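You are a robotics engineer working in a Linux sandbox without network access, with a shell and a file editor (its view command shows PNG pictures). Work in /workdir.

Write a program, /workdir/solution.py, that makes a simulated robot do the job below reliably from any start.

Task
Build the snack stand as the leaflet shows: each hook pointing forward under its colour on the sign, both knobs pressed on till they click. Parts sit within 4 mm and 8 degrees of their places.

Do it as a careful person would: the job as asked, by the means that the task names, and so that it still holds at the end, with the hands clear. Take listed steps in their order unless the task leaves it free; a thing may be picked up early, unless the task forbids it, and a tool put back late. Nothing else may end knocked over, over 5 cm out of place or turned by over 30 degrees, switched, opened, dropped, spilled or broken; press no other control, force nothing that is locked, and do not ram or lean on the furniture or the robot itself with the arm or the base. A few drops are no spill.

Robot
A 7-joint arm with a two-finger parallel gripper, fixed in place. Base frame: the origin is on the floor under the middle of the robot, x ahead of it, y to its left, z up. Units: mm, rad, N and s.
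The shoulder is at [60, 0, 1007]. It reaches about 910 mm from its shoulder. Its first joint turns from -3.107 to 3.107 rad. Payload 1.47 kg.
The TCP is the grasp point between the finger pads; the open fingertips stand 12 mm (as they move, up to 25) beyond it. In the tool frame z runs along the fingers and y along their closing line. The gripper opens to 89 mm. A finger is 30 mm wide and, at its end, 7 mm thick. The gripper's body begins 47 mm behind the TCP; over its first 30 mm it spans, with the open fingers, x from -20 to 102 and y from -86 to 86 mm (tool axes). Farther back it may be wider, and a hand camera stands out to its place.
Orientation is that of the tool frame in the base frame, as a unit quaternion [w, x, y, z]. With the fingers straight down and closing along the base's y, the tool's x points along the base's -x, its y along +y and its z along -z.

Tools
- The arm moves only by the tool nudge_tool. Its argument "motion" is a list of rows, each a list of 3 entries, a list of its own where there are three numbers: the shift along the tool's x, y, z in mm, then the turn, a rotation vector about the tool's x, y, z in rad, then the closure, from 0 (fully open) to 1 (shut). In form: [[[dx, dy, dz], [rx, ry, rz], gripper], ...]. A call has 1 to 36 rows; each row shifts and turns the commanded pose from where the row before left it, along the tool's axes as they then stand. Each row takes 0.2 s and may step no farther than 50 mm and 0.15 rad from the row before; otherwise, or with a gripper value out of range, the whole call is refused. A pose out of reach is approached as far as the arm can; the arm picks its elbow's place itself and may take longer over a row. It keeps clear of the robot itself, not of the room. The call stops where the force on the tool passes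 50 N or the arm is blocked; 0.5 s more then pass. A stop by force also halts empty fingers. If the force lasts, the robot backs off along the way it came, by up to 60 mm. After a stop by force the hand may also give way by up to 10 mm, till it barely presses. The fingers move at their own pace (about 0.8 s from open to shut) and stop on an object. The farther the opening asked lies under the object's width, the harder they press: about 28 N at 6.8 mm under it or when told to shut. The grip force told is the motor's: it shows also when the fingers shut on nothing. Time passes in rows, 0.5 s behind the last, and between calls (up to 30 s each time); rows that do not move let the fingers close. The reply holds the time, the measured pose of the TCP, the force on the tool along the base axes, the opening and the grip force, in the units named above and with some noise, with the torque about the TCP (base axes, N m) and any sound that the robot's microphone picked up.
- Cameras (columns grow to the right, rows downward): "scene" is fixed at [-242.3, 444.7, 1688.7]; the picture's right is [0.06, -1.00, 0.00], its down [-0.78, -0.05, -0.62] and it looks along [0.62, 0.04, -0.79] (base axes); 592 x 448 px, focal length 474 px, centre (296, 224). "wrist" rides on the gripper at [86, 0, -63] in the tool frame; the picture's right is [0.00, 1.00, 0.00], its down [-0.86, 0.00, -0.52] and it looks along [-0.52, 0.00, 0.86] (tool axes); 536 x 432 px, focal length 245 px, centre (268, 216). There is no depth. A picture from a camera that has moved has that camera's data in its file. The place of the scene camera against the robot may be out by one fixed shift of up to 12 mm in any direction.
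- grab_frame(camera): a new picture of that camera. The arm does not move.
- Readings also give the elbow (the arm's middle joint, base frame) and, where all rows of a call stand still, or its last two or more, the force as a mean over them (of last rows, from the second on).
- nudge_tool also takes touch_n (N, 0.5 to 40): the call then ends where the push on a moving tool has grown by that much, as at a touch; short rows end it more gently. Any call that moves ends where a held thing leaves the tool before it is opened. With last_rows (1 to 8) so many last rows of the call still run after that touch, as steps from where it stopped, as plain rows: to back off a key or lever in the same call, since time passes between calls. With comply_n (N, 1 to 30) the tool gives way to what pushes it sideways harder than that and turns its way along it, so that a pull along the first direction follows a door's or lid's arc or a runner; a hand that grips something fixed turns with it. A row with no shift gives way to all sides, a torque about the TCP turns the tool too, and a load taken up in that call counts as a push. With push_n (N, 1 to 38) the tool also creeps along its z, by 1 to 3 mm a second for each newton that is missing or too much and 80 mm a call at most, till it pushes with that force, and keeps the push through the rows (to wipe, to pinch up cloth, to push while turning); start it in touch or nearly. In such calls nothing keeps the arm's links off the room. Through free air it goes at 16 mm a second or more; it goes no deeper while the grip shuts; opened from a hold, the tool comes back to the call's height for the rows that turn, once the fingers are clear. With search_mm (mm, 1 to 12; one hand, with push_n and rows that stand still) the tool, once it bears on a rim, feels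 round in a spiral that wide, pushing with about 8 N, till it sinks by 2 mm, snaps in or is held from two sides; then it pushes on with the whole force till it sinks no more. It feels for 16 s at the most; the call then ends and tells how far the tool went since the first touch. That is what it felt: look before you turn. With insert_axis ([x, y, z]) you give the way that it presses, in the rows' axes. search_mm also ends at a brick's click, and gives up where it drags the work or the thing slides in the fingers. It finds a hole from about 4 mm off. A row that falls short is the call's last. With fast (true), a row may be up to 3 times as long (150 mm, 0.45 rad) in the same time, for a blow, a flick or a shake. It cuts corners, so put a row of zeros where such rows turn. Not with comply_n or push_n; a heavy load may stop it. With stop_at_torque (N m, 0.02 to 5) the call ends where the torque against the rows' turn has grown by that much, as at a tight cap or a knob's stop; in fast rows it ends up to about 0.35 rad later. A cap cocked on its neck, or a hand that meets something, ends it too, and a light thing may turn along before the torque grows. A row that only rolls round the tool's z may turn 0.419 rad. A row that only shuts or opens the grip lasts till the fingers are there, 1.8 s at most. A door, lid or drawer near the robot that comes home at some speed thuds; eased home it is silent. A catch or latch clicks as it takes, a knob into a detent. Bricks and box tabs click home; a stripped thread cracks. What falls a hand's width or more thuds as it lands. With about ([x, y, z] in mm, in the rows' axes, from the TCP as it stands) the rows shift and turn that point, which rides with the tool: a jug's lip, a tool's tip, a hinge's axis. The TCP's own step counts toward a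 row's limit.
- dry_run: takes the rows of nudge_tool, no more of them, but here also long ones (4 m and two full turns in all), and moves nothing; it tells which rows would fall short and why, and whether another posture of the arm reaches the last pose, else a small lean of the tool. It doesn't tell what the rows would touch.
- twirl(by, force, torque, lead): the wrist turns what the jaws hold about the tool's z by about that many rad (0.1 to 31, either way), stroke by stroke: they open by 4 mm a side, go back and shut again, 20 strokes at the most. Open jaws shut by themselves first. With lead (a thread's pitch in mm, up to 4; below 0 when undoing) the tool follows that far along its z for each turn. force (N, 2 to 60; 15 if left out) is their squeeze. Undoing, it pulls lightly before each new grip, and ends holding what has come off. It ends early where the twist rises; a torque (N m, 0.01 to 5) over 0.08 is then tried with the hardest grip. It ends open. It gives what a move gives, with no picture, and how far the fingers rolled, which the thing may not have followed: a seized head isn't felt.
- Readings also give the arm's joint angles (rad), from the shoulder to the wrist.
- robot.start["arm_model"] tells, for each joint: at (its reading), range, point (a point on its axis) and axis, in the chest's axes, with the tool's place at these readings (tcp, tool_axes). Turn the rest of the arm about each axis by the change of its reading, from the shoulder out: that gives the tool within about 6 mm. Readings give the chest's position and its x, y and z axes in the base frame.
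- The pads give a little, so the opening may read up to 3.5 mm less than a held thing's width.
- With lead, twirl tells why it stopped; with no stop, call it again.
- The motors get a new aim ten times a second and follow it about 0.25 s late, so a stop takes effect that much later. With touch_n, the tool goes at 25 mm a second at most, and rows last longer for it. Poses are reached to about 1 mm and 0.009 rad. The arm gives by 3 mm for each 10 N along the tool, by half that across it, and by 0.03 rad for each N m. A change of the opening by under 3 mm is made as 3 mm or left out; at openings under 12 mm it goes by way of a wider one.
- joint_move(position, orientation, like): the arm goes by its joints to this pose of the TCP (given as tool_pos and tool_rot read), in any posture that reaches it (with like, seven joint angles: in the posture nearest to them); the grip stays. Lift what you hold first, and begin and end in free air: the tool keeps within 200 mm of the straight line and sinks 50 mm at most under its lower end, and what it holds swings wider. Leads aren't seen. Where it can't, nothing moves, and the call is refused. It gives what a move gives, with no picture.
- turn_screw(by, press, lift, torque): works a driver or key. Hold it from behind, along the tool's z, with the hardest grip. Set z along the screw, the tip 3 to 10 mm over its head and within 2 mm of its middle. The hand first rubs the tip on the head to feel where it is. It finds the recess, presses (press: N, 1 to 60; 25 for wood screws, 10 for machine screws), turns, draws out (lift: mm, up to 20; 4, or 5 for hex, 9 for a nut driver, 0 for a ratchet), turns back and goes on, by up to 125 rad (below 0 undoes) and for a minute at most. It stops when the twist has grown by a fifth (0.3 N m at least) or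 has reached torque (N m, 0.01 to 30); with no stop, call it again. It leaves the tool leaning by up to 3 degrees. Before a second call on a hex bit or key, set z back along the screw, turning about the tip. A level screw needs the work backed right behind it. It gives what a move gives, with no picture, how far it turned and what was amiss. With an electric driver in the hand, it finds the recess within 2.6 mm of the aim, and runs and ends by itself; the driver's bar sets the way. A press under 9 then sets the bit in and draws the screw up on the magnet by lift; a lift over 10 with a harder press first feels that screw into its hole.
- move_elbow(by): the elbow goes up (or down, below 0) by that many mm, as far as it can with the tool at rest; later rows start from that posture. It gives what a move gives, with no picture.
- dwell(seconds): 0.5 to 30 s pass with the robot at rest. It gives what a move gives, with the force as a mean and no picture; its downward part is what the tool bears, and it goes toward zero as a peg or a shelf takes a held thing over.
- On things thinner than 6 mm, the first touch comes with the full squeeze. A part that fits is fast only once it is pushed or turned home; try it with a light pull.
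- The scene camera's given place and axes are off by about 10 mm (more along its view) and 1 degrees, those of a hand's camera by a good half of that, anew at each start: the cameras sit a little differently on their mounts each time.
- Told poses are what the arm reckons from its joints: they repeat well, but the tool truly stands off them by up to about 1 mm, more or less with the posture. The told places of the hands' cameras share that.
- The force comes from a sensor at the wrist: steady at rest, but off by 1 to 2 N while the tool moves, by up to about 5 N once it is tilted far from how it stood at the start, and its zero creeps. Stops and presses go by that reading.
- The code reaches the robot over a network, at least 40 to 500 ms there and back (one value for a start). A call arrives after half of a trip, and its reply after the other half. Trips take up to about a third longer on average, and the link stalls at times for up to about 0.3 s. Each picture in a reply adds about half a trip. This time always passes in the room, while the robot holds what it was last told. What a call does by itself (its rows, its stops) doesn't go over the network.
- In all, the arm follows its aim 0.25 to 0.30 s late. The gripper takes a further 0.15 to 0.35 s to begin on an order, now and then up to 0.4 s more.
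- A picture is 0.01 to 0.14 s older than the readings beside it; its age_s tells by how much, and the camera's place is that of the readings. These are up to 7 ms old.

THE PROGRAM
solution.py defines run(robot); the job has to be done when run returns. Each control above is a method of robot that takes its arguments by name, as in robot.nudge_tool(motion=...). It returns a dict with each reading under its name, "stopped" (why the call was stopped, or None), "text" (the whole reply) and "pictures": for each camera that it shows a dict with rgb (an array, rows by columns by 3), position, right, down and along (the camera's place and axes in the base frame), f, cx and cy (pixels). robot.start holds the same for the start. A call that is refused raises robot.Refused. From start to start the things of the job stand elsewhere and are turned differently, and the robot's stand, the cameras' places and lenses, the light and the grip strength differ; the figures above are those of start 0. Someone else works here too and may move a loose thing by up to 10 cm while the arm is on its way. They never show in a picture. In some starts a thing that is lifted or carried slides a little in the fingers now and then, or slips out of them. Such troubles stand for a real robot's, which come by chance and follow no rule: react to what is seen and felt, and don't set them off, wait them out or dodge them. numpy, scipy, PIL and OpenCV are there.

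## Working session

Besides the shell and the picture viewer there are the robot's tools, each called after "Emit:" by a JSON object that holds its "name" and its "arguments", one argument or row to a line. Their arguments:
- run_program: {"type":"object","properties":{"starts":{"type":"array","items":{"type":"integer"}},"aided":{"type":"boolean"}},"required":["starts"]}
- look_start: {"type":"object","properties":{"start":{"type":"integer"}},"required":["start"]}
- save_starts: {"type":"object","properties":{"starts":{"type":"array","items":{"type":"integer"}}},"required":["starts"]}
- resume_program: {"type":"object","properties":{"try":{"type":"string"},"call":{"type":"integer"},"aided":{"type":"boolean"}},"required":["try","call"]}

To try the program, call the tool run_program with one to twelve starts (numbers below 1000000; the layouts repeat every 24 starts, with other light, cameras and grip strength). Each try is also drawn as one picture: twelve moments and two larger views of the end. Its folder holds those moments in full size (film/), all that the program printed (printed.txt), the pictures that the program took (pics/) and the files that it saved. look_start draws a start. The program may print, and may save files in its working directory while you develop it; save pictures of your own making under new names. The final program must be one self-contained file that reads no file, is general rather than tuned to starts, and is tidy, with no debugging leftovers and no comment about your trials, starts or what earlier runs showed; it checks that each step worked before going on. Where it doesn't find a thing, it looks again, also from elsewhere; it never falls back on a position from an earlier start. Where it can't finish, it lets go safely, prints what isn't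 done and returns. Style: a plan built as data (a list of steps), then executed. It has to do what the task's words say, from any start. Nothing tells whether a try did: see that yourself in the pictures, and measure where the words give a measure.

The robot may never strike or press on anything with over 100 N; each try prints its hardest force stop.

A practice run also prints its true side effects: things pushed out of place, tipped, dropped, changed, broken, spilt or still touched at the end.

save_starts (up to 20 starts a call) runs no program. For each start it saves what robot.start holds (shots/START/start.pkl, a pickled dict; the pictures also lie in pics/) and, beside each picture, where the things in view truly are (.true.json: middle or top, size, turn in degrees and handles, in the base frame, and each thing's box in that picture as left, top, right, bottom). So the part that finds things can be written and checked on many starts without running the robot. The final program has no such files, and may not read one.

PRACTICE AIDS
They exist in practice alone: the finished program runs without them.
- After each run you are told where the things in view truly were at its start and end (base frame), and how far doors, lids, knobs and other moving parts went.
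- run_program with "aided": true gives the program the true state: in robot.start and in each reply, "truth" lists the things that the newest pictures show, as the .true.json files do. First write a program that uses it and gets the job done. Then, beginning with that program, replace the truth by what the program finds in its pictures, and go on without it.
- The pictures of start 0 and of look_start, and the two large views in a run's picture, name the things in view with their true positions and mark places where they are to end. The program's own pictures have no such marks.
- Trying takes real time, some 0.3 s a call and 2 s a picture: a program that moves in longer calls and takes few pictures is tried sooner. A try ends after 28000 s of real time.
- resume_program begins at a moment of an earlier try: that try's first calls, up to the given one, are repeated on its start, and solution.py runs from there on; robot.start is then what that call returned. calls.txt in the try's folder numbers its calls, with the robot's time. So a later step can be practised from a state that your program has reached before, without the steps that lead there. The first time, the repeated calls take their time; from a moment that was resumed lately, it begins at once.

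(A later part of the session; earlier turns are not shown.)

```bash
cd /workdir/dev; cat p0_geom.py p1_shape.py p2_parts.py
```

```text
"""Builds the snack stand: posts, rail, hooks, sign and knobs, in the leaflet's order.

Things are found by fitting the edges of their models to the pictures. Grips, routes and
viewpoints are chosen against the same models. Units are mm, rad and N; poses are 4 x 4 matrices.
"""

import copy
import itertools
import math
from contextlib import suppress
from dataclasses import dataclass, field
from functools import cache, cached_property, reduce
from typing import Callable

import cv2
import numpy as np
from scipy.spatial.transform import Rotation

# ---------------------------------------------------------------- geometry

X, Y, UP = np.eye(3)
FINGERS_DOWN = np.diag([1.0, -1.0, -1.0])


def norm(v):
    return np.linalg.norm(v, axis=-1)


def dot(a, b):
    return (a * b).sum(-1)


def unit(v):
    return np.asarray(v, float) / np.maximum(norm(v), 1e-12)[..., None]


def wrap(angle):
    return (angle + math.pi) % math.tau - math.pi


def around(count):
    """So many angles, evenly spread over a full turn."""
    return np.arange(count) * math.tau / count


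def turn(vector):
    return Rotation.from_rotvec(vector).as_matrix()


def rotvec(matrix):
    return Rotation.from_matrix(matrix[..., :3, :3]).as_rotvec()


def frame(origin=(0, 0, 0), axes=None):
    pose = np.eye(4)
    pose[:3, 3] = origin
    if axes is not None:
        pose[:3, :3] = axes
    return pose


def spin(angle, axis=UP):
    return frame(axes=turn(axis * angle))


inverse = np.linalg.inv


def apply(pose, points):
    return np.asarray(points, float) @ pose[:3, :3].T + pose[:3, 3]


def shifted(pose, by):
    moved = np.array(pose)
    moved[..., :3, 3] += by
    return moved


def turned_about(pose, point, vector):
    """A pose turned about one of its points, by a rotation vector of the room."""
    pivot = apply(pose, point)
    return frame(pivot, turn(vector)) @ frame(-pivot) @ pose


def distance(a, b, lever=150):
    """How far apart poses are, with their turn counted at the end of a lever."""
    return norm(a[..., :3, 3] - b[..., :3, 3]) + lever * norm(rotvec(inverse(a) @ b))


def blend(a, b, share):
    step = inverse(a) @ b
    return a @ frame(share * step[:3, 3], turn(share * rotvec(step)))


def towards(a, b, most):
    """The pose on the way from one to another that is no farther from the first than given."""
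    return blend(a, b, most / max(distance(a, b), most))


def bearing_of(v):
    return math.atan2(v[1], v[0])


def swing(start, end):
    """The shortest turn from one direction to another, as a rotation vector."""
    hinge = np.cross(start, end)
    return (unit(hinge) if norm(hinge) > 1e-9 else X) * math.atan2(norm(hinge), dot(start, end))


def tool_axes(bearing, tilt=0.0):
    """Camera side towards the bearing, fingers swung that way from straight down by tilt."""
    return turn(UP * bearing) @ turn(-Y * tilt) @ FINGERS_DOWN


# ---------------------------------------------------------------- shapes

SKIN = 0.2


class Block:
    """A box between two corners."""

    def __init__(self, low, high):
        self.low, self.high = np.array(low, float), np.array(high, float)

    def corners(self):
        return np.array([np.where(k, self.high, self.low) for k in np.ndindex(2, 2, 2)])

    def covers(self, points):
        return ((points > self.low) & (points < self.high))[..., :2].all(-1)

    def prisms(self):
        return [(frame((self.low + self.high) / 2), [*(self.high - self.low) / 2, 0])]

    def outline(self, eye):
        c = self.corners()
        return [c[[i, i + bit]] for i in range(8) for bit in (1, 2, 4) if not i & bit]

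    def hides(self, points, eye):
        ray = eye - points
        ray[np.abs(ray) < 1e-9] = 1e-9
        a, b = (self.low + SKIN - points) / ray, (self.high - SKIN - points) / ray
        return np.maximum(np.minimum(a, b).max(1), 0) < np.minimum(np.maximum(a, b).min(1), 1)


class Turned:
    """A solid of revolution; the profile lists (height, radius) along the axis."""

    def __init__(self, base, profile, axis=UP, rims=None):
        self.base, self.axis, self.profile = np.array(base, float), unit(axis), profile
        self.rims = profile if rims is None else rims
        self.side = unit(np.cross(self.axis, [0.36, 0.8, 0.1]))
        self.spans = [(a, b) for a, b in zip(profile, profile[1:]) if b[0] > a[0]]

    def circle(self, height, radius, count=25):
        angle = np.linspace(0, math.tau, count)[:, None]
        across = np.cos(angle) * self.side + np.sin(angle) * np.cross(self.axis, self.side)
        return self.base + height * self.axis + radius * across

    def corners(self):
        return np.vstack([self.circle(h, r, 13) for h, r in self.profile])

    def prisms(self):
        axes = turn(swing(UP, self.axis))
        return [(frame(self.base + self.axis * (h0 + h1) / 2, axes), [0, 0, (h1 - h0) / 2, max(r0, r1)])
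                for (h0, r0), (h1, r1) in self.spans]

    def outline(self, eye):
        lines = [self.circle(h, r) for h, r in self.rims]
        height = (eye - self.base) @ self.axis
        out = eye - self.base - height * self.axis
        for (h0, r0), (h1, r1) in self.spans:
            cos = (r0 + (r1 - r0) * (height - h0) / (h1 - h0)) / max(norm(out), 1e-9)
            if abs(cos) < 1:
                for sin in (math.sqrt(1 - cos * cos), -math.sqrt(1 - cos * cos)):
                    way = cos * unit(out) + sin * np.cross(self.axis, unit(out))
                    lines.append(self.base + np.outer([h0, h1], self.axis) + np.outer([r0, r1], way))
        return lines

    def hides(self, points, eye):
        start, ray = points - self.base, eye - points
        h, rise = start @ self.axis, ray @ self.axis + 1e-9
        start, ray = start - np.outer(h, self.axis), ray - np.outer(rise, self.axis)
        hidden = np.zeros(len(points), bool)
        for (h0, r0), (h1, r1) in self.spans:
            slope = (r1 - r0) / (h1 - h0)
            ta, tb = (h0 + SKIN - h) / rise, (h1 - SKIN - h) / rise
            t0, t1 = np.maximum(np.minimum(ta, tb), 0), np.minimum(np.maximum(ta, tb), 1)
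            radius, growth = r0 - SKIN + slope * (h - h0), slope * rise
            a = dot(ray, ray) - growth ** 2 + 1e-12
            b = dot(start, ray) - radius * growth
            c = dot(start, start) - radius ** 2
            for t in (t0, t1, np.clip(-b / a, t0, t1)):
                hidden |= (t0 < t1) & (a * t * t + 2 * b * t + c < 0)
        return hidden


@dataclass
class Hull:
    """Boxes and cylinders to keep apart: their frames, and their half sizes with their radius."""
    frames: np.ndarray
    sizes: np.ndarray

    def __add__(self, other):
        return Hull(np.concatenate([self.frames, other.frames]), np.concatenate([self.sizes, other.sizes]))

    def at(self, pose):
        return Hull(pose @ self.frames, self.sizes)

    @cached_property
    def bounds(self):
        return self.sizes[:, :3] + self.sizes[:, 3:] * [1, 1, 0]

    def gaps(self, poses, other, far=20.0):
        """The gap to the other hull, up to far, when this one is carried to each of the poses."""
        poses = np.reshape(poses, (-1, 1, 4, 4))
        if len(poses) > 64:
            return np.concatenate([self.gaps(half, other, far) for half in np.array_split(poses, 2)])
        frames = poses @ self.frames
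        back = inverse(other.frames)[:, :3]
        local = (frames[..., 3] @ back.reshape(-1, 4).T).reshape(*frames.shape[:2], len(back), 3)
        rough = norm(np.maximum(np.abs(local) - other.bounds, 0)) - norm(self.bounds)[:, None]
        pose, own, its = np.nonzero(rough < far)
        a, b = frames[pose, own, :3].swapaxes(1, 2), other.frames[its, :3].swapaxes(1, 2)
        crosses = np.cross(a[:, :3, None], b[:, None, :3]).reshape(-1, 9, 3)
        ways = unit(np.concatenate([a[:, :3], b[:, :3], crosses + 1e-6], 1))
        room = np.abs(dot(ways, (a - b)[:, 3:]))
        for axes, size in ((a[:, :3], self.sizes[own]), (b[:, :3], other.sizes[its])):
            cos = np.abs(ways @ axes.swapaxes(1, 2))
            room -= dot(cos, size[:, None, :3]) + size[:, 3:] * np.sqrt(np.maximum(1 - cos[..., 2] ** 2, 0))
        gaps = np.full(len(frames), far)
        np.minimum.at(gaps, pose, room.max(1, initial=-np.inf))
        return gaps


class Shape:
    """Solids, marks (polylines) that show on their faces, and rough solids with no known edges."""

    def __init__(self, solids, marks=(), rough=()):
        self.solids, self.bulk = list(solids), [*solids, *rough]
        self.marks = [np.array(m, float) for m in marks]
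        self.corners = np.vstack([s.corners() for s in self.bulk])
        self.middle = (self.corners.min(0) + self.corners.max(0)) / 2
        self.radius = norm(self.corners - self.middle).max()
        self.hull = Hull(*map(np.array, zip(*(p for s in self.bulk for p in s.prisms()))))

    def resting(self, axes):
        """The pose with these axes in which it stands on the level 0, with its middle over the origin."""
        return frame(-np.r_[axes[:2] @ self.middle, (self.corners @ axes[2]).min()], axes)

    def outline(self, eye, pitch):
        """Points along the edges seen from the eye, pitch radians apart, with their tangents."""
        points, tangents = [np.zeros((0, 3))], [np.zeros((0, 3))]
        for line in [e for s in self.solids for e in s.outline(eye)] + self.marks:
            legs = np.diff(line, axis=0)
            sight = line[:-1] + legs / 2 - eye
            seen = norm(np.cross(legs, sight)) / dot(sight, sight)
            run = np.r_[0, np.cumsum(seen + 1e-9)]
            count = min(int(run[-1] / pitch + 0.3), 40)
            at = (np.arange(count) + 0.5) * run[-1] / max(count, 1)
            leg = np.searchsorted(run, at) - 1
            points.append(line[leg] + legs[leg] * ((at - run[leg]) / np.diff(run)[leg])[:, None])
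            tangents.append(unit(legs[leg]))
        return np.vstack(points), np.vstack(tangents)

    def hides(self, points, eye):
        near = norm(np.cross(unit(points - eye), self.middle - eye)) < self.radius
        if near.any():
            near[near] = np.any([solid.hides(points[near], eye) for solid in self.bulk], 0)
        return near


def ring(centre, radius):
    return Turned(centre, [(0, radius)]).circle(0, radius)


# ---------------------------------------------------------------- the kit
# The board's frame has its origin in the middle of its top, x to the right and y to the back.
# The foot's frame is the same as long as the foot stands where the board has it.

BOARD_HALF, BOARD_THICKNESS = np.array([440.0, 160.0]), 9.0
PLATE_THICKNESS, STAND_Y, SOCKET_TOP = 5.0, 100.0, 37.5
POST_LENGTH, POST_SHOULDER = 263.0, 160.0
RAIL_HEIGHT, SIGN_HEIGHT, KNOB_LENGTH = 22.0, 70.0, 28.0
HOOK_CROWN, HOOK_HEIGHT = 12.0, 30.0
SIDES, FIELDS = (-125.0, 125.0), (-78.0, 0.0, 78.0)

TABLE_RIM = [(x, y, -BOARD_THICKNESS) for x, y in ((-598, 200), (-598, -188.4), (598, -188.4), (598, 200))]
POSTS_KEPT = [(230, 110, 0), (320, 110, 0)]
HOOKS_KEPT = [(210, 20, 45), (290, 20, 45), (370, 20, 45)]
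SIGN_KEPT = (-295, 60, 0)

POST_SEAT = 5.5
RAIL_SEAT = POST_SEAT + POST_SHOULDER
SIGN_SEAT = RAIL_SEAT + RAIL_HEIGHT
HOOK_SEAT = SIGN_SEAT + HOOK_CROWN
KNOB_SEAT = SIGN_SEAT + SIGN_HEIGHT


def field_border(x):
    return [(x + side * 35.7, -2.5, z) for side, z in ((-1, 22), (1, 22), (1, 66), (-1, 66), (-1, 22))]


def rectangle(low, high):
    return [(a[0], b[1], 0) for a, b in ((low, low), (high, low), (high, high), (low, high), (low, low))]


def holders(y, gap, height):
    return [Block((x - 7, y + side * (gap + 2.5) - 2.5, 0), (x + 7, y + side * (gap + 2.5) + 2.5, height))
            for x in (-385, -205) for side in (-1, 1)]


SLAB = Block((*-BOARD_HALF, -BOARD_THICKNESS), (*BOARD_HALF, 0))
TABLE = Block((-700, -300, -40), (700, 500, -BOARD_THICKNESS))
FIXTURES = Shape([Block((-440, 152, 0), (440, 160, 25)), Block((180, 16, 0), (400, 24, 33)),
                  *(Turned(at, [(0, 16), (30, 16)]) for at in POSTS_KEPT),
                  *holders(-70, 5, 10), *holders(60, 3, 30)],
                 rough=[Block((-700, 330, 0), (700, 500, 600))])
BOARD = Shape([SLAB, *FIXTURES.solids], [TABLE_RIM])
PLATE = Block((-144.7, -14.5, 0), (144.7, 129.3, PLATE_THICKNESS))
SOCKETS = Shape([Turned((x, STAND_Y, 0), [(PLATE_THICKNESS, 14), (SOCKET_TOP, 14)]) for x in SIDES])
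FOOT = Shape([PLATE, *SOCKETS.solids], [ring((x, STAND_Y, SOCKET_TOP), r) for x in SIDES for r in (8.3, 10.1)])
SETTING = Shape(BOARD.solids + FOOT.solids, BOARD.marks + FOOT.marks)
SETTING_PLAN = Shape([], [rectangle(-BOARD_HALF, (440, 152)), *[rectangle(PLATE.low, PLATE.high)] * 2],
                     [Block(SLAB.low, SLAB.high - UP)])
LEAFLET = Shape([Block((-210, 0, 0), (210, 2, 303))], rough=[Block((-208, 3, 20), (208, 50, 298))])
LEAFLET_AT = frame((-342, 172, -8), turn(-X * 0.52))

POST = Shape([Turned((0, 0, 0), [(0, 7.8), (POST_SHOULDER, 7.8), (POST_SHOULDER, 3.9), (257, 3.9),
                                 (POST_LENGTH, 1.4)],
                     rims=[(0, 7.8), (POST_SHOULDER, 7.8), (POST_LENGTH, 1.4)])])
RAIL = Shape([Block((-117, -4.2, 0), (117, 4.2, RAIL_HEIGHT)),
              *(Turned((x, 0, 0), [(0, 9), (RAIL_HEIGHT, 9)]) for x in SIDES)],
             [ring((x, 0, z), 4.2) for x in SIDES for z in (0, RAIL_HEIGHT)])
HOOK = Shape([Block((-10.8, -9.6, -HOOK_CROWN), (10.8, 9.6, 0)),
              Block((-10.8, -9.6, -HOOK_HEIGHT), (10.8, -5, -1)),
              Block((-10.8, 5, -HOOK_HEIGHT), (10.8, 9.6, -1)),
              Turned((0, -9.6, -20.4), [(0, 1.3), (78, 1.3)], -Y, []),
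              Turned((0, -87.6, -20.4), [(0, 1.3), (13.4, 1.3)], (0, -12, 6), [(13.4, 1.3)])])
SIGN = Shape([Block((-117, -2.4, 18), (117, 2.4, 69.7)),
              *(Turned((x, 0, 0), [(0, 9.3), (SIGN_HEIGHT, 9.3)]) for x in SIDES)],
             [*(ring((x, 0, z), 4.6) for x in SIDES for z in (0, SIGN_HEIGHT)), *map(field_border, FIELDS)])
KNOB = Shape([Turned((0, 0, 0), [(0, 9.2), (11.2, 9.2), (14.2, 11.3), (23, 11.3), (KNOB_LENGTH, 7)],
                     rims=[(0, 9.2), (23, 11.3), (KNOB_LENGTH, 7)])],
             [ring((0, 0, 0), 5.5)])

# ---------------------------------------------------------------- the hand, in the tool frame

FULL_OPENING = 88.8
LENS = np.array([86.0, 0.0, -63.0])
HAND_BODY = [Block((-24, -52, -80), (24, 52, -45)), Block((-34, -50, -150), (34, 50, -80)),
             Block((-50, -19, -120), (-22, 19, -78)), Turned((0, 0, 0), [(-300, 55), (-150, 55)])]
HAND_CAMERA = [Block((74, -14, -92), (104, 14, -52)), Block((30, -6, -122), (76, 6, -78))]
BETWEEN_PADS = Shape([Block((-13, -2, -12), (13, 2, 22))]).hull
FINGER = ((15, 7, 0, 9), (15, 13, 9, 40), (12, 24, 36, 55), (7, 48, 52, 100))


def finger_reach(opening):
    """How far the fingertips stand beyond the TCP."""
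    return 25 - 13 * (opening / FULL_OPENING) ** 2


def fingers(narrow, wide):
    """Blocks round all that the fingers sweep between two openings."""
    blocks = []
    for (half_width, thickness, front, back), side in itertools.product(FINGER, (-1, 1)):
        inner, outer = sorted((side * narrow / 2, side * (wide / 2 + thickness)))
        blocks.append(Block((-half_width, inner, finger_reach(wide) - back),
                            (half_width, outer, finger_reach(narrow) - front)))
    return blocks


@cache
def hand_hull(narrow, wide, back=0, webbed=True):
    """All that the hand sweeps between two openings and as it draws back; a web fills it behind the pads."""
    camera = [Block(block.low - back * UP, block.high) for block in HAND_CAMERA]
    web = [Block((-12, -wide / 2 - 1, -45), (12, wide / 2 + 1, -12))] * webbed
    return Shape([], rough=HAND_BODY + camera + web + fingers(narrow, wide)).hull
```

```bash
cd /workdir/dev; cat p3_vision.py p4_scan.py
```

```text
# ---------------------------------------------------------------- seeing

def sample(image, pixels, order=cv2.INTER_LINEAR):
    return cv2.remap(image, np.asarray(pixels, np.float32), None, order, borderMode=cv2.BORDER_REPLICATE)


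def slopes_of(image):
    return [cv2.Scharr(image, -1, *way, scale=1 / 32) for way in ((1, 0), (0, 1))]


def clearness_of(across, along, gain):
    """From 0 to 1: how surely a picture that changes so, across and along a line, has an edge there."""
    clear = np.maximum(across - along, 0) * gain
    return clear ** 2 / (clear ** 2 + 1)


CROWD = 16


def weights_of(normals):
    """Weights for the points of an outline, so that those of no one direction outvote the others."""
    return np.minimum(1, CROWD / (np.abs(normals @ normals.T) > 0.97).sum(1))


@dataclass(eq=False)
class Body:
    """A shape at a pose in the room or, when held, in the tool frame."""
    shape: Shape
    pose: np.ndarray
    held: bool = False

    def seen_in(self, view):
        return view.tool @ self.pose if self.held else self.pose

    @property
    def middle(self):
        return apply(self.pose, self.shape.middle)

    @property
    def hull(self):
        return self.shape.hull.at(self.pose)


@dataclass(eq=False)
class Mount:
    """How a camera truly sits, in the frame in which it is said to sit."""
    pose: np.ndarray = field(default_factory=frame)


class Camera:
    """A camera at some moment, with the tool's pose and opening at that moment."""

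    def __init__(self, picture, mount, tool, opening):
        axes = np.array([picture[k] for k in ("right", "down", "along")], float).T
        self.told = frame(picture["position"], Rotation.from_matrix(axes).as_matrix())
        self.focal, self.centre = float(picture["f"]), np.array([picture["cx"], picture["cy"]]) - 0.5
        self.size = np.array(np.shape(picture["rgb"])[1::-1])
        self.mount, self.tool = mount, tool
        self.hand = Body(Shape([], rough=HAND_BODY + fingers(opening - 1, opening + 2)), frame(), True)

    @property
    def pose(self):
        return self.told @ self.mount.pose

    @property
    def eye(self):
        return self.pose[:3, 3]

    def carried_to(self, tool):
        moved = copy.copy(self)
        moved.tool, moved.told = tool, tool @ inverse(self.tool) @ self.told
        return moved

    def project(self, points):
        local = apply(inverse(self.pose), points)
        return local[..., :2] / np.maximum(local[..., 2:], 1e-3) * self.focal + self.centre

    def rays(self, pixels):
        flat = (pixels - self.centre) / self.focal
        return np.concatenate([flat, np.ones_like(flat[..., :1])], -1) @ self.pose[:3, :3].T

    def on_level(self, pixels, height):
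        rays = self.rays(pixels)
        return self.eye + rays * (height - self.eye[2]) / np.minimum(rays[..., 2:], -1e-3)

    def shows(self, points, others=()):
        """Which of the points lie in the picture, hidden neither by the hand nor by the others."""
        pixels = self.project(points)
        clear = ((pixels > 3) & (pixels < self.size - 4)).all(1)
        for body in [self.hand, *others]:
            into = inverse(body.seen_in(self))
            clear[clear] = ~body.shape.hides(apply(into, points[clear]), apply(into, self.eye))
        return clear


class View(Camera):
    """A camera with its picture."""

    def __init__(self, picture, mount, tool, opening):
        super().__init__(picture, mount, tool, opening)
        self.rgb = np.asarray(picture["rgb"], np.float32)
        self.soft = cv2.GaussianBlur(self.rgb, (0, 0), 0.8)
        self.gain = 1 / (0.035 * cv2.GaussianBlur(self.rgb.mean(2), (0, 0), 5) + 1.2)
        self.slopes, self.masks = slopes_of(self.soft), {}

    def edges(self, body, others=(), spacing=3.0):
        """The body's visible edge points: in the room, in the picture, and their normals there."""
        pose = body.seen_in(self)
        points, tangents = body.shape.outline(apply(inverse(pose), self.eye), spacing / self.focal)
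        points, tangents = apply(pose, points), tangents @ pose[:3, :3].T
        clear = self.shows(points, [body, *(o for o in others if o is not body)])
        points, tangents = points[clear], tangents[clear]
        pixels = self.project(points)
        along = unit(self.project(points + 0.1 * tangents) - pixels)
        return points, pixels, along[:, ::-1] * [1, -1]

    def unexplained(self, known):
        """A mask of the picture: 0 along the edges of the known bodies, 1 elsewhere."""
        key = b"".join(body.pose.tobytes() for body in (self.mount, *known))
        if key not in self.masks:
            self.masks = {key: np.ones(self.size[::-1], np.float32)}
            for body in known:
                _, pixels, normals = self.edges(body, known)
                dashes = pixels[:, None] + normals[:, None, ::-1] * [[4, -4], [-4, 4]]
                cv2.polylines(self.masks[key], list(np.rint(dashes).astype(np.int32)), False, 0, 3)
        return self.masks[key]

    def crossings(self, pixels, normals, reach):
        """Offsets along the normals at which the picture has edges, and their clearness."""
        steps = np.arange(-reach - 1, reach + 2.0)
        lines = pixels[:, None] + steps[:, None] * normals[:, None]
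        aside = normals[:, None, ::-1] * [2, -2]
        gx, gy = (sum(sample(s, lines + k * aside, cv2.INTER_CUBIC) for k in (-1, 0, 1)) / 3 for s in self.slopes)
        nx, ny = normals[:, 0, None, None], normals[:, 1, None, None]
        across, along = (np.sqrt((g ** 2).mean(2)) for g in (gx * nx + gy * ny, gx * ny - gy * nx))
        before, here, after = across[:, :-2], across[:, 1:-1], across[:, 2:]
        offsets = steps[1:-1] + np.clip((after - before) / (4 * here - 2 * (before + after) + 1e-9), -0.5, 0.5)
        clearness = clearness_of(here, along[:, 1:-1], 2.2 * sample(self.gain, pixels[:, None]))
        return offsets, (here >= before) * (here > after) * clearness

    def sensitivity(self, points, normals, pivot, axes):
        """Pixels moved along the normals for a shift along, and a turn about, the axes."""
        local = apply(inverse(self.pose), points)
        push = np.c_[normals, -dot(normals, local[:, :2]) / local[:, 2]] * (self.focal / local[:, 2:])
        push = push @ self.pose[:3, :3].T
        return np.c_[push @ axes, np.cross(points - pivot, push) @ axes]


class Freedom:
    """How far a body or a mount may be off: shifts (mm) and turns (rad) in axes at a pivot."""

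    def __init__(self, owner, shifts=(0, 0, 0), turns=(0, 0, 0), pivot=(0, 0, 0), axes=None):
        self.owner, self.start = owner, owner.pose
        self.hub = frame(apply(owner.pose, pivot), owner.pose[:3, :3] if axes is None else axes)
        spread = np.r_[shifts, turns].astype(float)
        self.spread = np.diag(spread)[:, spread > 0]

    def set(self, amounts):
        step = self.spread @ amounts
        self.owner.pose = self.hub @ frame(step[:3], turn(step[3:])) @ inverse(self.hub) @ self.start
        self.pivot = apply(self.hub, step[:3])

    def effect(self, view, body, points, normals):
        if self.owner is view.mount:
            base, sign = view.told, -1
        else:
            base, sign = view.tool if body.held else frame(), self.owner is body
        axes = base[:3, :3] @ self.hub[:3, :3]
        return sign * view.sensitivity(points, normals, apply(base, self.pivot), axes) @ self.spread


def agreement(moves, offsets, clearness, blur):
    return clearness * np.exp(-0.5 * ((offsets - moves[:, None]) / blur) ** 2)


def settle(slopes, offsets, clearness, known, step, blurs):
    """Robust least squares from a first step; gives the step and how well the edges then agree."""
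    for blur in blurs:
        votes = agreement(slopes @ step, offsets, clearness, blur)
        total = votes.sum(1) + 1e-9
        weighted = slopes.T * (total / (total + 0.5) / blur ** 2)
        step = np.linalg.solve(weighted @ slopes + np.eye(len(step)),
                               weighted @ ((votes * offsets).sum(1) / total) - known)
    score = agreement(slopes @ step, offsets, clearness, blurs[-1]).max(1).sum()
    return step, score - 0.5 * norm(known + step) ** 2


def promising_steps(slopes, offsets, clearness, reach, count):
    """The best of many trial steps, scored against widened edges."""
    blur = max(1.2, reach / 8)
    grid = np.arange(-reach - 1, reach + 2)
    table = np.stack([agreement(np.full(len(slopes), g), offsets, clearness, blur).max(1) for g in grid], 1)
    table[:, [0, -1]] = 0
    rows = np.arange(0, len(slopes), 1 + len(slopes) // 500)
    random = np.random.default_rng(0)
    steps = np.zeros((1, slopes.shape[1]))
    for width in (1.0, 0.4, 0.15):
        seeds = steps[random.integers(len(steps), size=1500)]
        steps = np.vstack([steps, seeds + width * random.normal(size=seeds.shape)])
        cells = np.clip(np.rint(steps @ slopes[rows].T).astype(int) + reach + 1, 0, len(grid) - 1)
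        steps = steps[np.argsort(0.5 * (steps ** 2).sum(1) - table[rows, cells].sum(1))[:40]]
    return steps[::len(steps) // count], blur


def fit(views, bodies, freedoms, others=(), reach=8):
    """Moves what is free until the bodies' edges lie on those of the pictures."""
    sizes = np.cumsum([f.spread.shape[1] for f in freedoms])
    amounts = np.zeros(sizes[-1])
    for span in (reach, 4, 3, 0):
        for freedom, part in zip(freedoms, np.split(amounts, sizes[:-1])):
            freedom.set(part)
        found = []
        for view in views if span else ():
            for body in bodies:
                points, pixels, normals = view.edges(body, [*bodies, *others])
                if len(points):
                    slopes = np.hstack([f.effect(view, body, points, normals) for f in freedoms])
                    offsets, clearness = view.crossings(pixels, normals, span)
                    found.append((slopes, offsets, clearness * weights_of(normals)[:, None]))
        if not found:
            break
        slopes, offsets, clearness = (np.vstack(column) for column in zip(*found))
        steps, blurs = [0 * amounts], [1.2, 0.9, 0.8, 0.8]
        if span > 4:
            steps, blur = promising_steps(slopes, offsets, clearness, span, 5)
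            blurs = np.geomspace(blur, 1.0, 6)
        tries = [settle(slopes, offsets, clearness, amounts, step, blurs) for step in steps]
        amounts = amounts + max(tries, key=lambda t: t[1])[0]


def support(views, body, others=()):
    """The share of a body's visible edges that the pictures bear out, and their count.

    Edges that the other bodies account for are left out.
    """
    borne, count = 0.0, 0.0
    for view in views:
        points, pixels, normals = view.edges(body, others)
        if len(points):
            mask = view.unexplained([other for other in others if other is not body])
            weights = weights_of(normals) * sample(mask, pixels[:, None])[:, 0]
            borne += weights @ agreement(np.zeros(len(points)), *view.crossings(pixels, normals, 2), 0.8).max(1)
            count += weights.sum()
    return borne / (count + 5), count

# ---------------------------------------------------------------- searching pictures

DIRECTIONS, LAYER, UNSEEN = 8, 6.0, 0.15


def open_ground(view, known, height):
    """A mask of the picture: 1 where a level shows, away from the edges of the known bodies."""
    grid = np.dstack(np.meshgrid(*(np.arange(1.5, n, 4) for n in view.size)))
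    free = view.shows(view.on_level(grid, height).reshape(-1, 3), known).reshape(grid.shape[:2])
    mask = cv2.resize(free.astype(np.float32), tuple(view.size), interpolation=cv2.INTER_NEAREST)
    return mask * view.unexplained(known)


def edge_sheet(views, masks, points, pool):
    """How clearly each of a grid of points lies on an edge, for each direction of the edge's normal."""
    total, weight = 0.1 * UNSEEN, 0.1
    widen = np.ones((pool | 1, pool | 1), np.uint8)
    for view, mask in zip(views, masks):
        pixels = view.project(points)
        gx, gy = slopes_of(sample(view.soft, pixels))
        xx, xy, yy = (cv2.transform(a * b, np.full((1, 3), 1 / 3)) for a, b in ((gx, gx), (gx, gy), (gy, gy)))
        gain, seen = sample(view.gain, pixels), sample(mask, pixels)
        layers = []
        for k in range(DIRECTIONS):
            cos, sin = math.cos(k * math.pi / DIRECTIONS), math.sin(k * math.pi / DIRECTIONS)
            power = xx * cos ** 2 + xy * (2 * cos * sin) + yy * sin ** 2
            across, along = np.sqrt(np.abs(power)), np.sqrt(np.abs(xx + yy - power))
            line = np.zeros((3, 3), np.uint8)
            line[1 + round(sin), 1 + round(cos)] = line[1 - round(sin), 1 - round(cos)] = 1
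            ridge = (across >= cv2.dilate(across, line)) * clearness_of(across, along, gain) * seen
            layers.append(cv2.dilate(ridge, widen)[::pool, ::pool])
        total, weight = total + np.array(layers), weight + cv2.dilate(seen, widen)[::pool, ::pool]
    return total / weight


def plan_view(shape, rest, spacing, most=80):
    """Edge points and their tangents, of a shape that lies in a rest pose and is seen from above."""
    eye = apply(inverse(rest), 1e4 * UP)
    points, tangents = shape.outline(eye, spacing / 1e4)
    seen = np.nonzero(~shape.hides(points, eye))[0]
    seen = seen[np.linspace(0, len(seen) - 1, min(most, len(seen))).astype(int)]
    return apply(rest, points[seen]), tangents[seen] @ rest[:3, :3].T


def scan(views, known, shape, rests, base, area, cell, pool=2, relief=lambda points: 0, count=3):
    """The likeliest poses, with their scores, of a shape that rests within an area of the base frame."""
    step = cell * pool
    rim = math.ceil(shape.radius / step) + 1
    low, high = np.array(area, float)
    columns, rows = ((high - low) // step + 1).astype(int)
    grid = np.dstack(np.meshgrid(*(np.arange(-rim * pool, (n + rim) * pool) * cell for n in (columns, rows)), 0.0))
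    grid[..., :2] += low
    grid[..., 2] = relief(grid)
    masks = [open_ground(view, known, base[2, 3] + 8) for view in views]
    sheets, found = {}, []
    for rest in rests:
        points, tangents = plan_view(shape, rest, cell)
        layers = np.rint(points[:, 2] / LAYER).astype(int)
        for layer in set(layers) - set(sheets):
            sheets[layer] = edge_sheet(views, masks, apply(base, grid + layer * LAYER * UP), pool)
        best, best_yaw = np.zeros((2, rows, columns), np.float32)
        for yaw in around(max(24, round(4 * shape.radius / step))):
            cells = np.rint(apply(spin(yaw), points)[:, :2] / step).astype(int) + rim
            normals = np.arctan2(tangents[:, 1], tangents[:, 0]) + yaw + math.pi / 2
            ways = np.rint(normals / math.pi * DIRECTIONS).astype(int) % DIRECTIONS
            score = np.zeros_like(best)
            for layer, way, (x, y) in zip(layers, ways, cells):
                score += sheets[layer][way, y:y + rows, x:x + columns]
            best_yaw[score > best] = yaw
            best = np.maximum(best, score)
        for _ in range(count):
            y, x = np.unravel_index(best.argmax(), best.shape)
            place = frame(grid[(y + rim) * pool, (x + rim) * pool]) @ spin(best_yaw[y, x])
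            found.append((best[y, x] / len(points), base @ place @ rest))
            cv2.circle(best, (int(x), int(y)), round(max(16, shape.radius / 4) / step), 0, -1)
    return sorted(found, key=lambda f: -f[0])



def straight_edges(view, mask):
    """Rays to the ends of the longest straight edges that a mask leaves in a picture."""
    ends = cv2.createLineSegmentDetector().detect(np.uint8(view.rgb.mean(2)))[0].reshape(-1, 2, 2)
    ends = ends[sample(mask, np.linspace(ends[:, 0], ends[:, 1], 9, axis=1)).mean(1) > 0.6]
    return view.rays(ends[np.argsort(-norm(ends[:, 1] - ends[:, 0]))[:80]])


def lines_in_space(views, masks):
    """The ends of all lines in the room that two of the views may both show."""
    lines = []
    for (view, rays), (other, spans) in itertools.permutations(zip(views, map(straight_edges, views, masks)), 2):
        planes = np.cross(spans[:, 0], spans[:, 1])
        depths = (planes @ (other.eye - view.eye) / (rays @ planes.T + 1e-12)).swapaxes(1, 2)
        ends = view.eye + depths[..., None] * rays[:, None]
        sides = dot(np.cross(spans, (ends.mean(2) - other.eye)[:, :, None]), planes[:, None])
        lines.append(ends[(depths > 0).all(2) & (sides[..., 0] > 0) & (sides[..., 1] < 0)])
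    return np.concatenate(lines)


def scan_space(views, known, shape, rests, base, space, pool=3):
    """The likeliest poses of a long shape that lies any way, with a straight edge in a space of the base frame."""
    masks = [open_ground(view, known, base[2, 3] + 8) for view in views]
    sheets = [edge_sheet([view], [mask], view.eye + view.rays(np.dstack(np.indices(view.size)).swapaxes(0, 1)), pool)
              for view, mask in zip(views, masks)]

    def likeness(poses, points, tangents):
        points, tangents = (p @ poses[:, :3, :3].swapaxes(1, 2) for p in (points, tangents))
        total = np.zeros(len(poses))
        for view, sheet in zip(views, sheets):
            pixels, ahead = (view.project(p + poses[:, None, :3, 3]) for p in (points, points + tangents))
            ways = np.rint(np.arctan2(*(ahead - pixels).T) / -math.pi * DIRECTIONS).astype(int) % DIRECTIONS
            columns, rows = np.rint(np.clip(pixels, 0, view.size - pool) / pool).astype(int).T
            total += sheet[ways, rows, columns].mean(0)
        return total

    def best(poses, count, *outline):
        scores = np.concatenate([likeness(some, *outline) for some in np.array_split(poses, 10)])
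        return poses[np.argsort(-scores)[:count]]

    ends = lines_in_space(views, masks)
    local, lengths = apply(inverse(base), ends), norm(ends[:, 1] - ends[:, 0])
    ends = ends[((local > space[0]) & (local < space[1])).all((1, 2)) & (lengths > 50) & (lengths < 2.1 * shape.radius)]
    if not len(ends):
        return []
    lines = np.array([frame((a + b) / 2, turn(swing(X, b - a))) for a, b in ends])
    lines = best(lines, 60, np.outer(np.linspace(-70, 70, 29), X), np.tile(X, (29, 1)))
    random, found = np.random.default_rng(0), []
    steps = np.array([frame(step[:3], turn(step[3:]))
                      for step in random.normal(size=(500, 6)) * (8, 1.5, 1.5, 0.12, 0.012, 0.012)])
    for rest in rests:
        outline = plan_view(shape, rest, 3, 60)
        poses = random.choice(lines, 20000)
        poses[:, :3, :3] = poses[:, :3, :3] @ turn(random.uniform(0, math.tau, (len(poses), 1)) * X)
        poses[::2] = poses[::2] @ spin(math.pi)
        anchors = random.choice(outline[0][np.abs(outline[1][:, 0]) > 0.99], len(poses))
        poses = best(shifted(poses, -dot(poses[:, :3, :3], anchors[:, None])), 2000, *outline)
        for _ in range(5):
            if len(poses):
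                family, poses = poses[:1], poses[distance(poses[0], poses, 60) > 50]
                for _ in range(4):
                    family = best(np.concatenate([family, random.choice(family, len(steps)) @ steps]), 5, *outline)
                found.append(family[0] @ rest)
    return found
```

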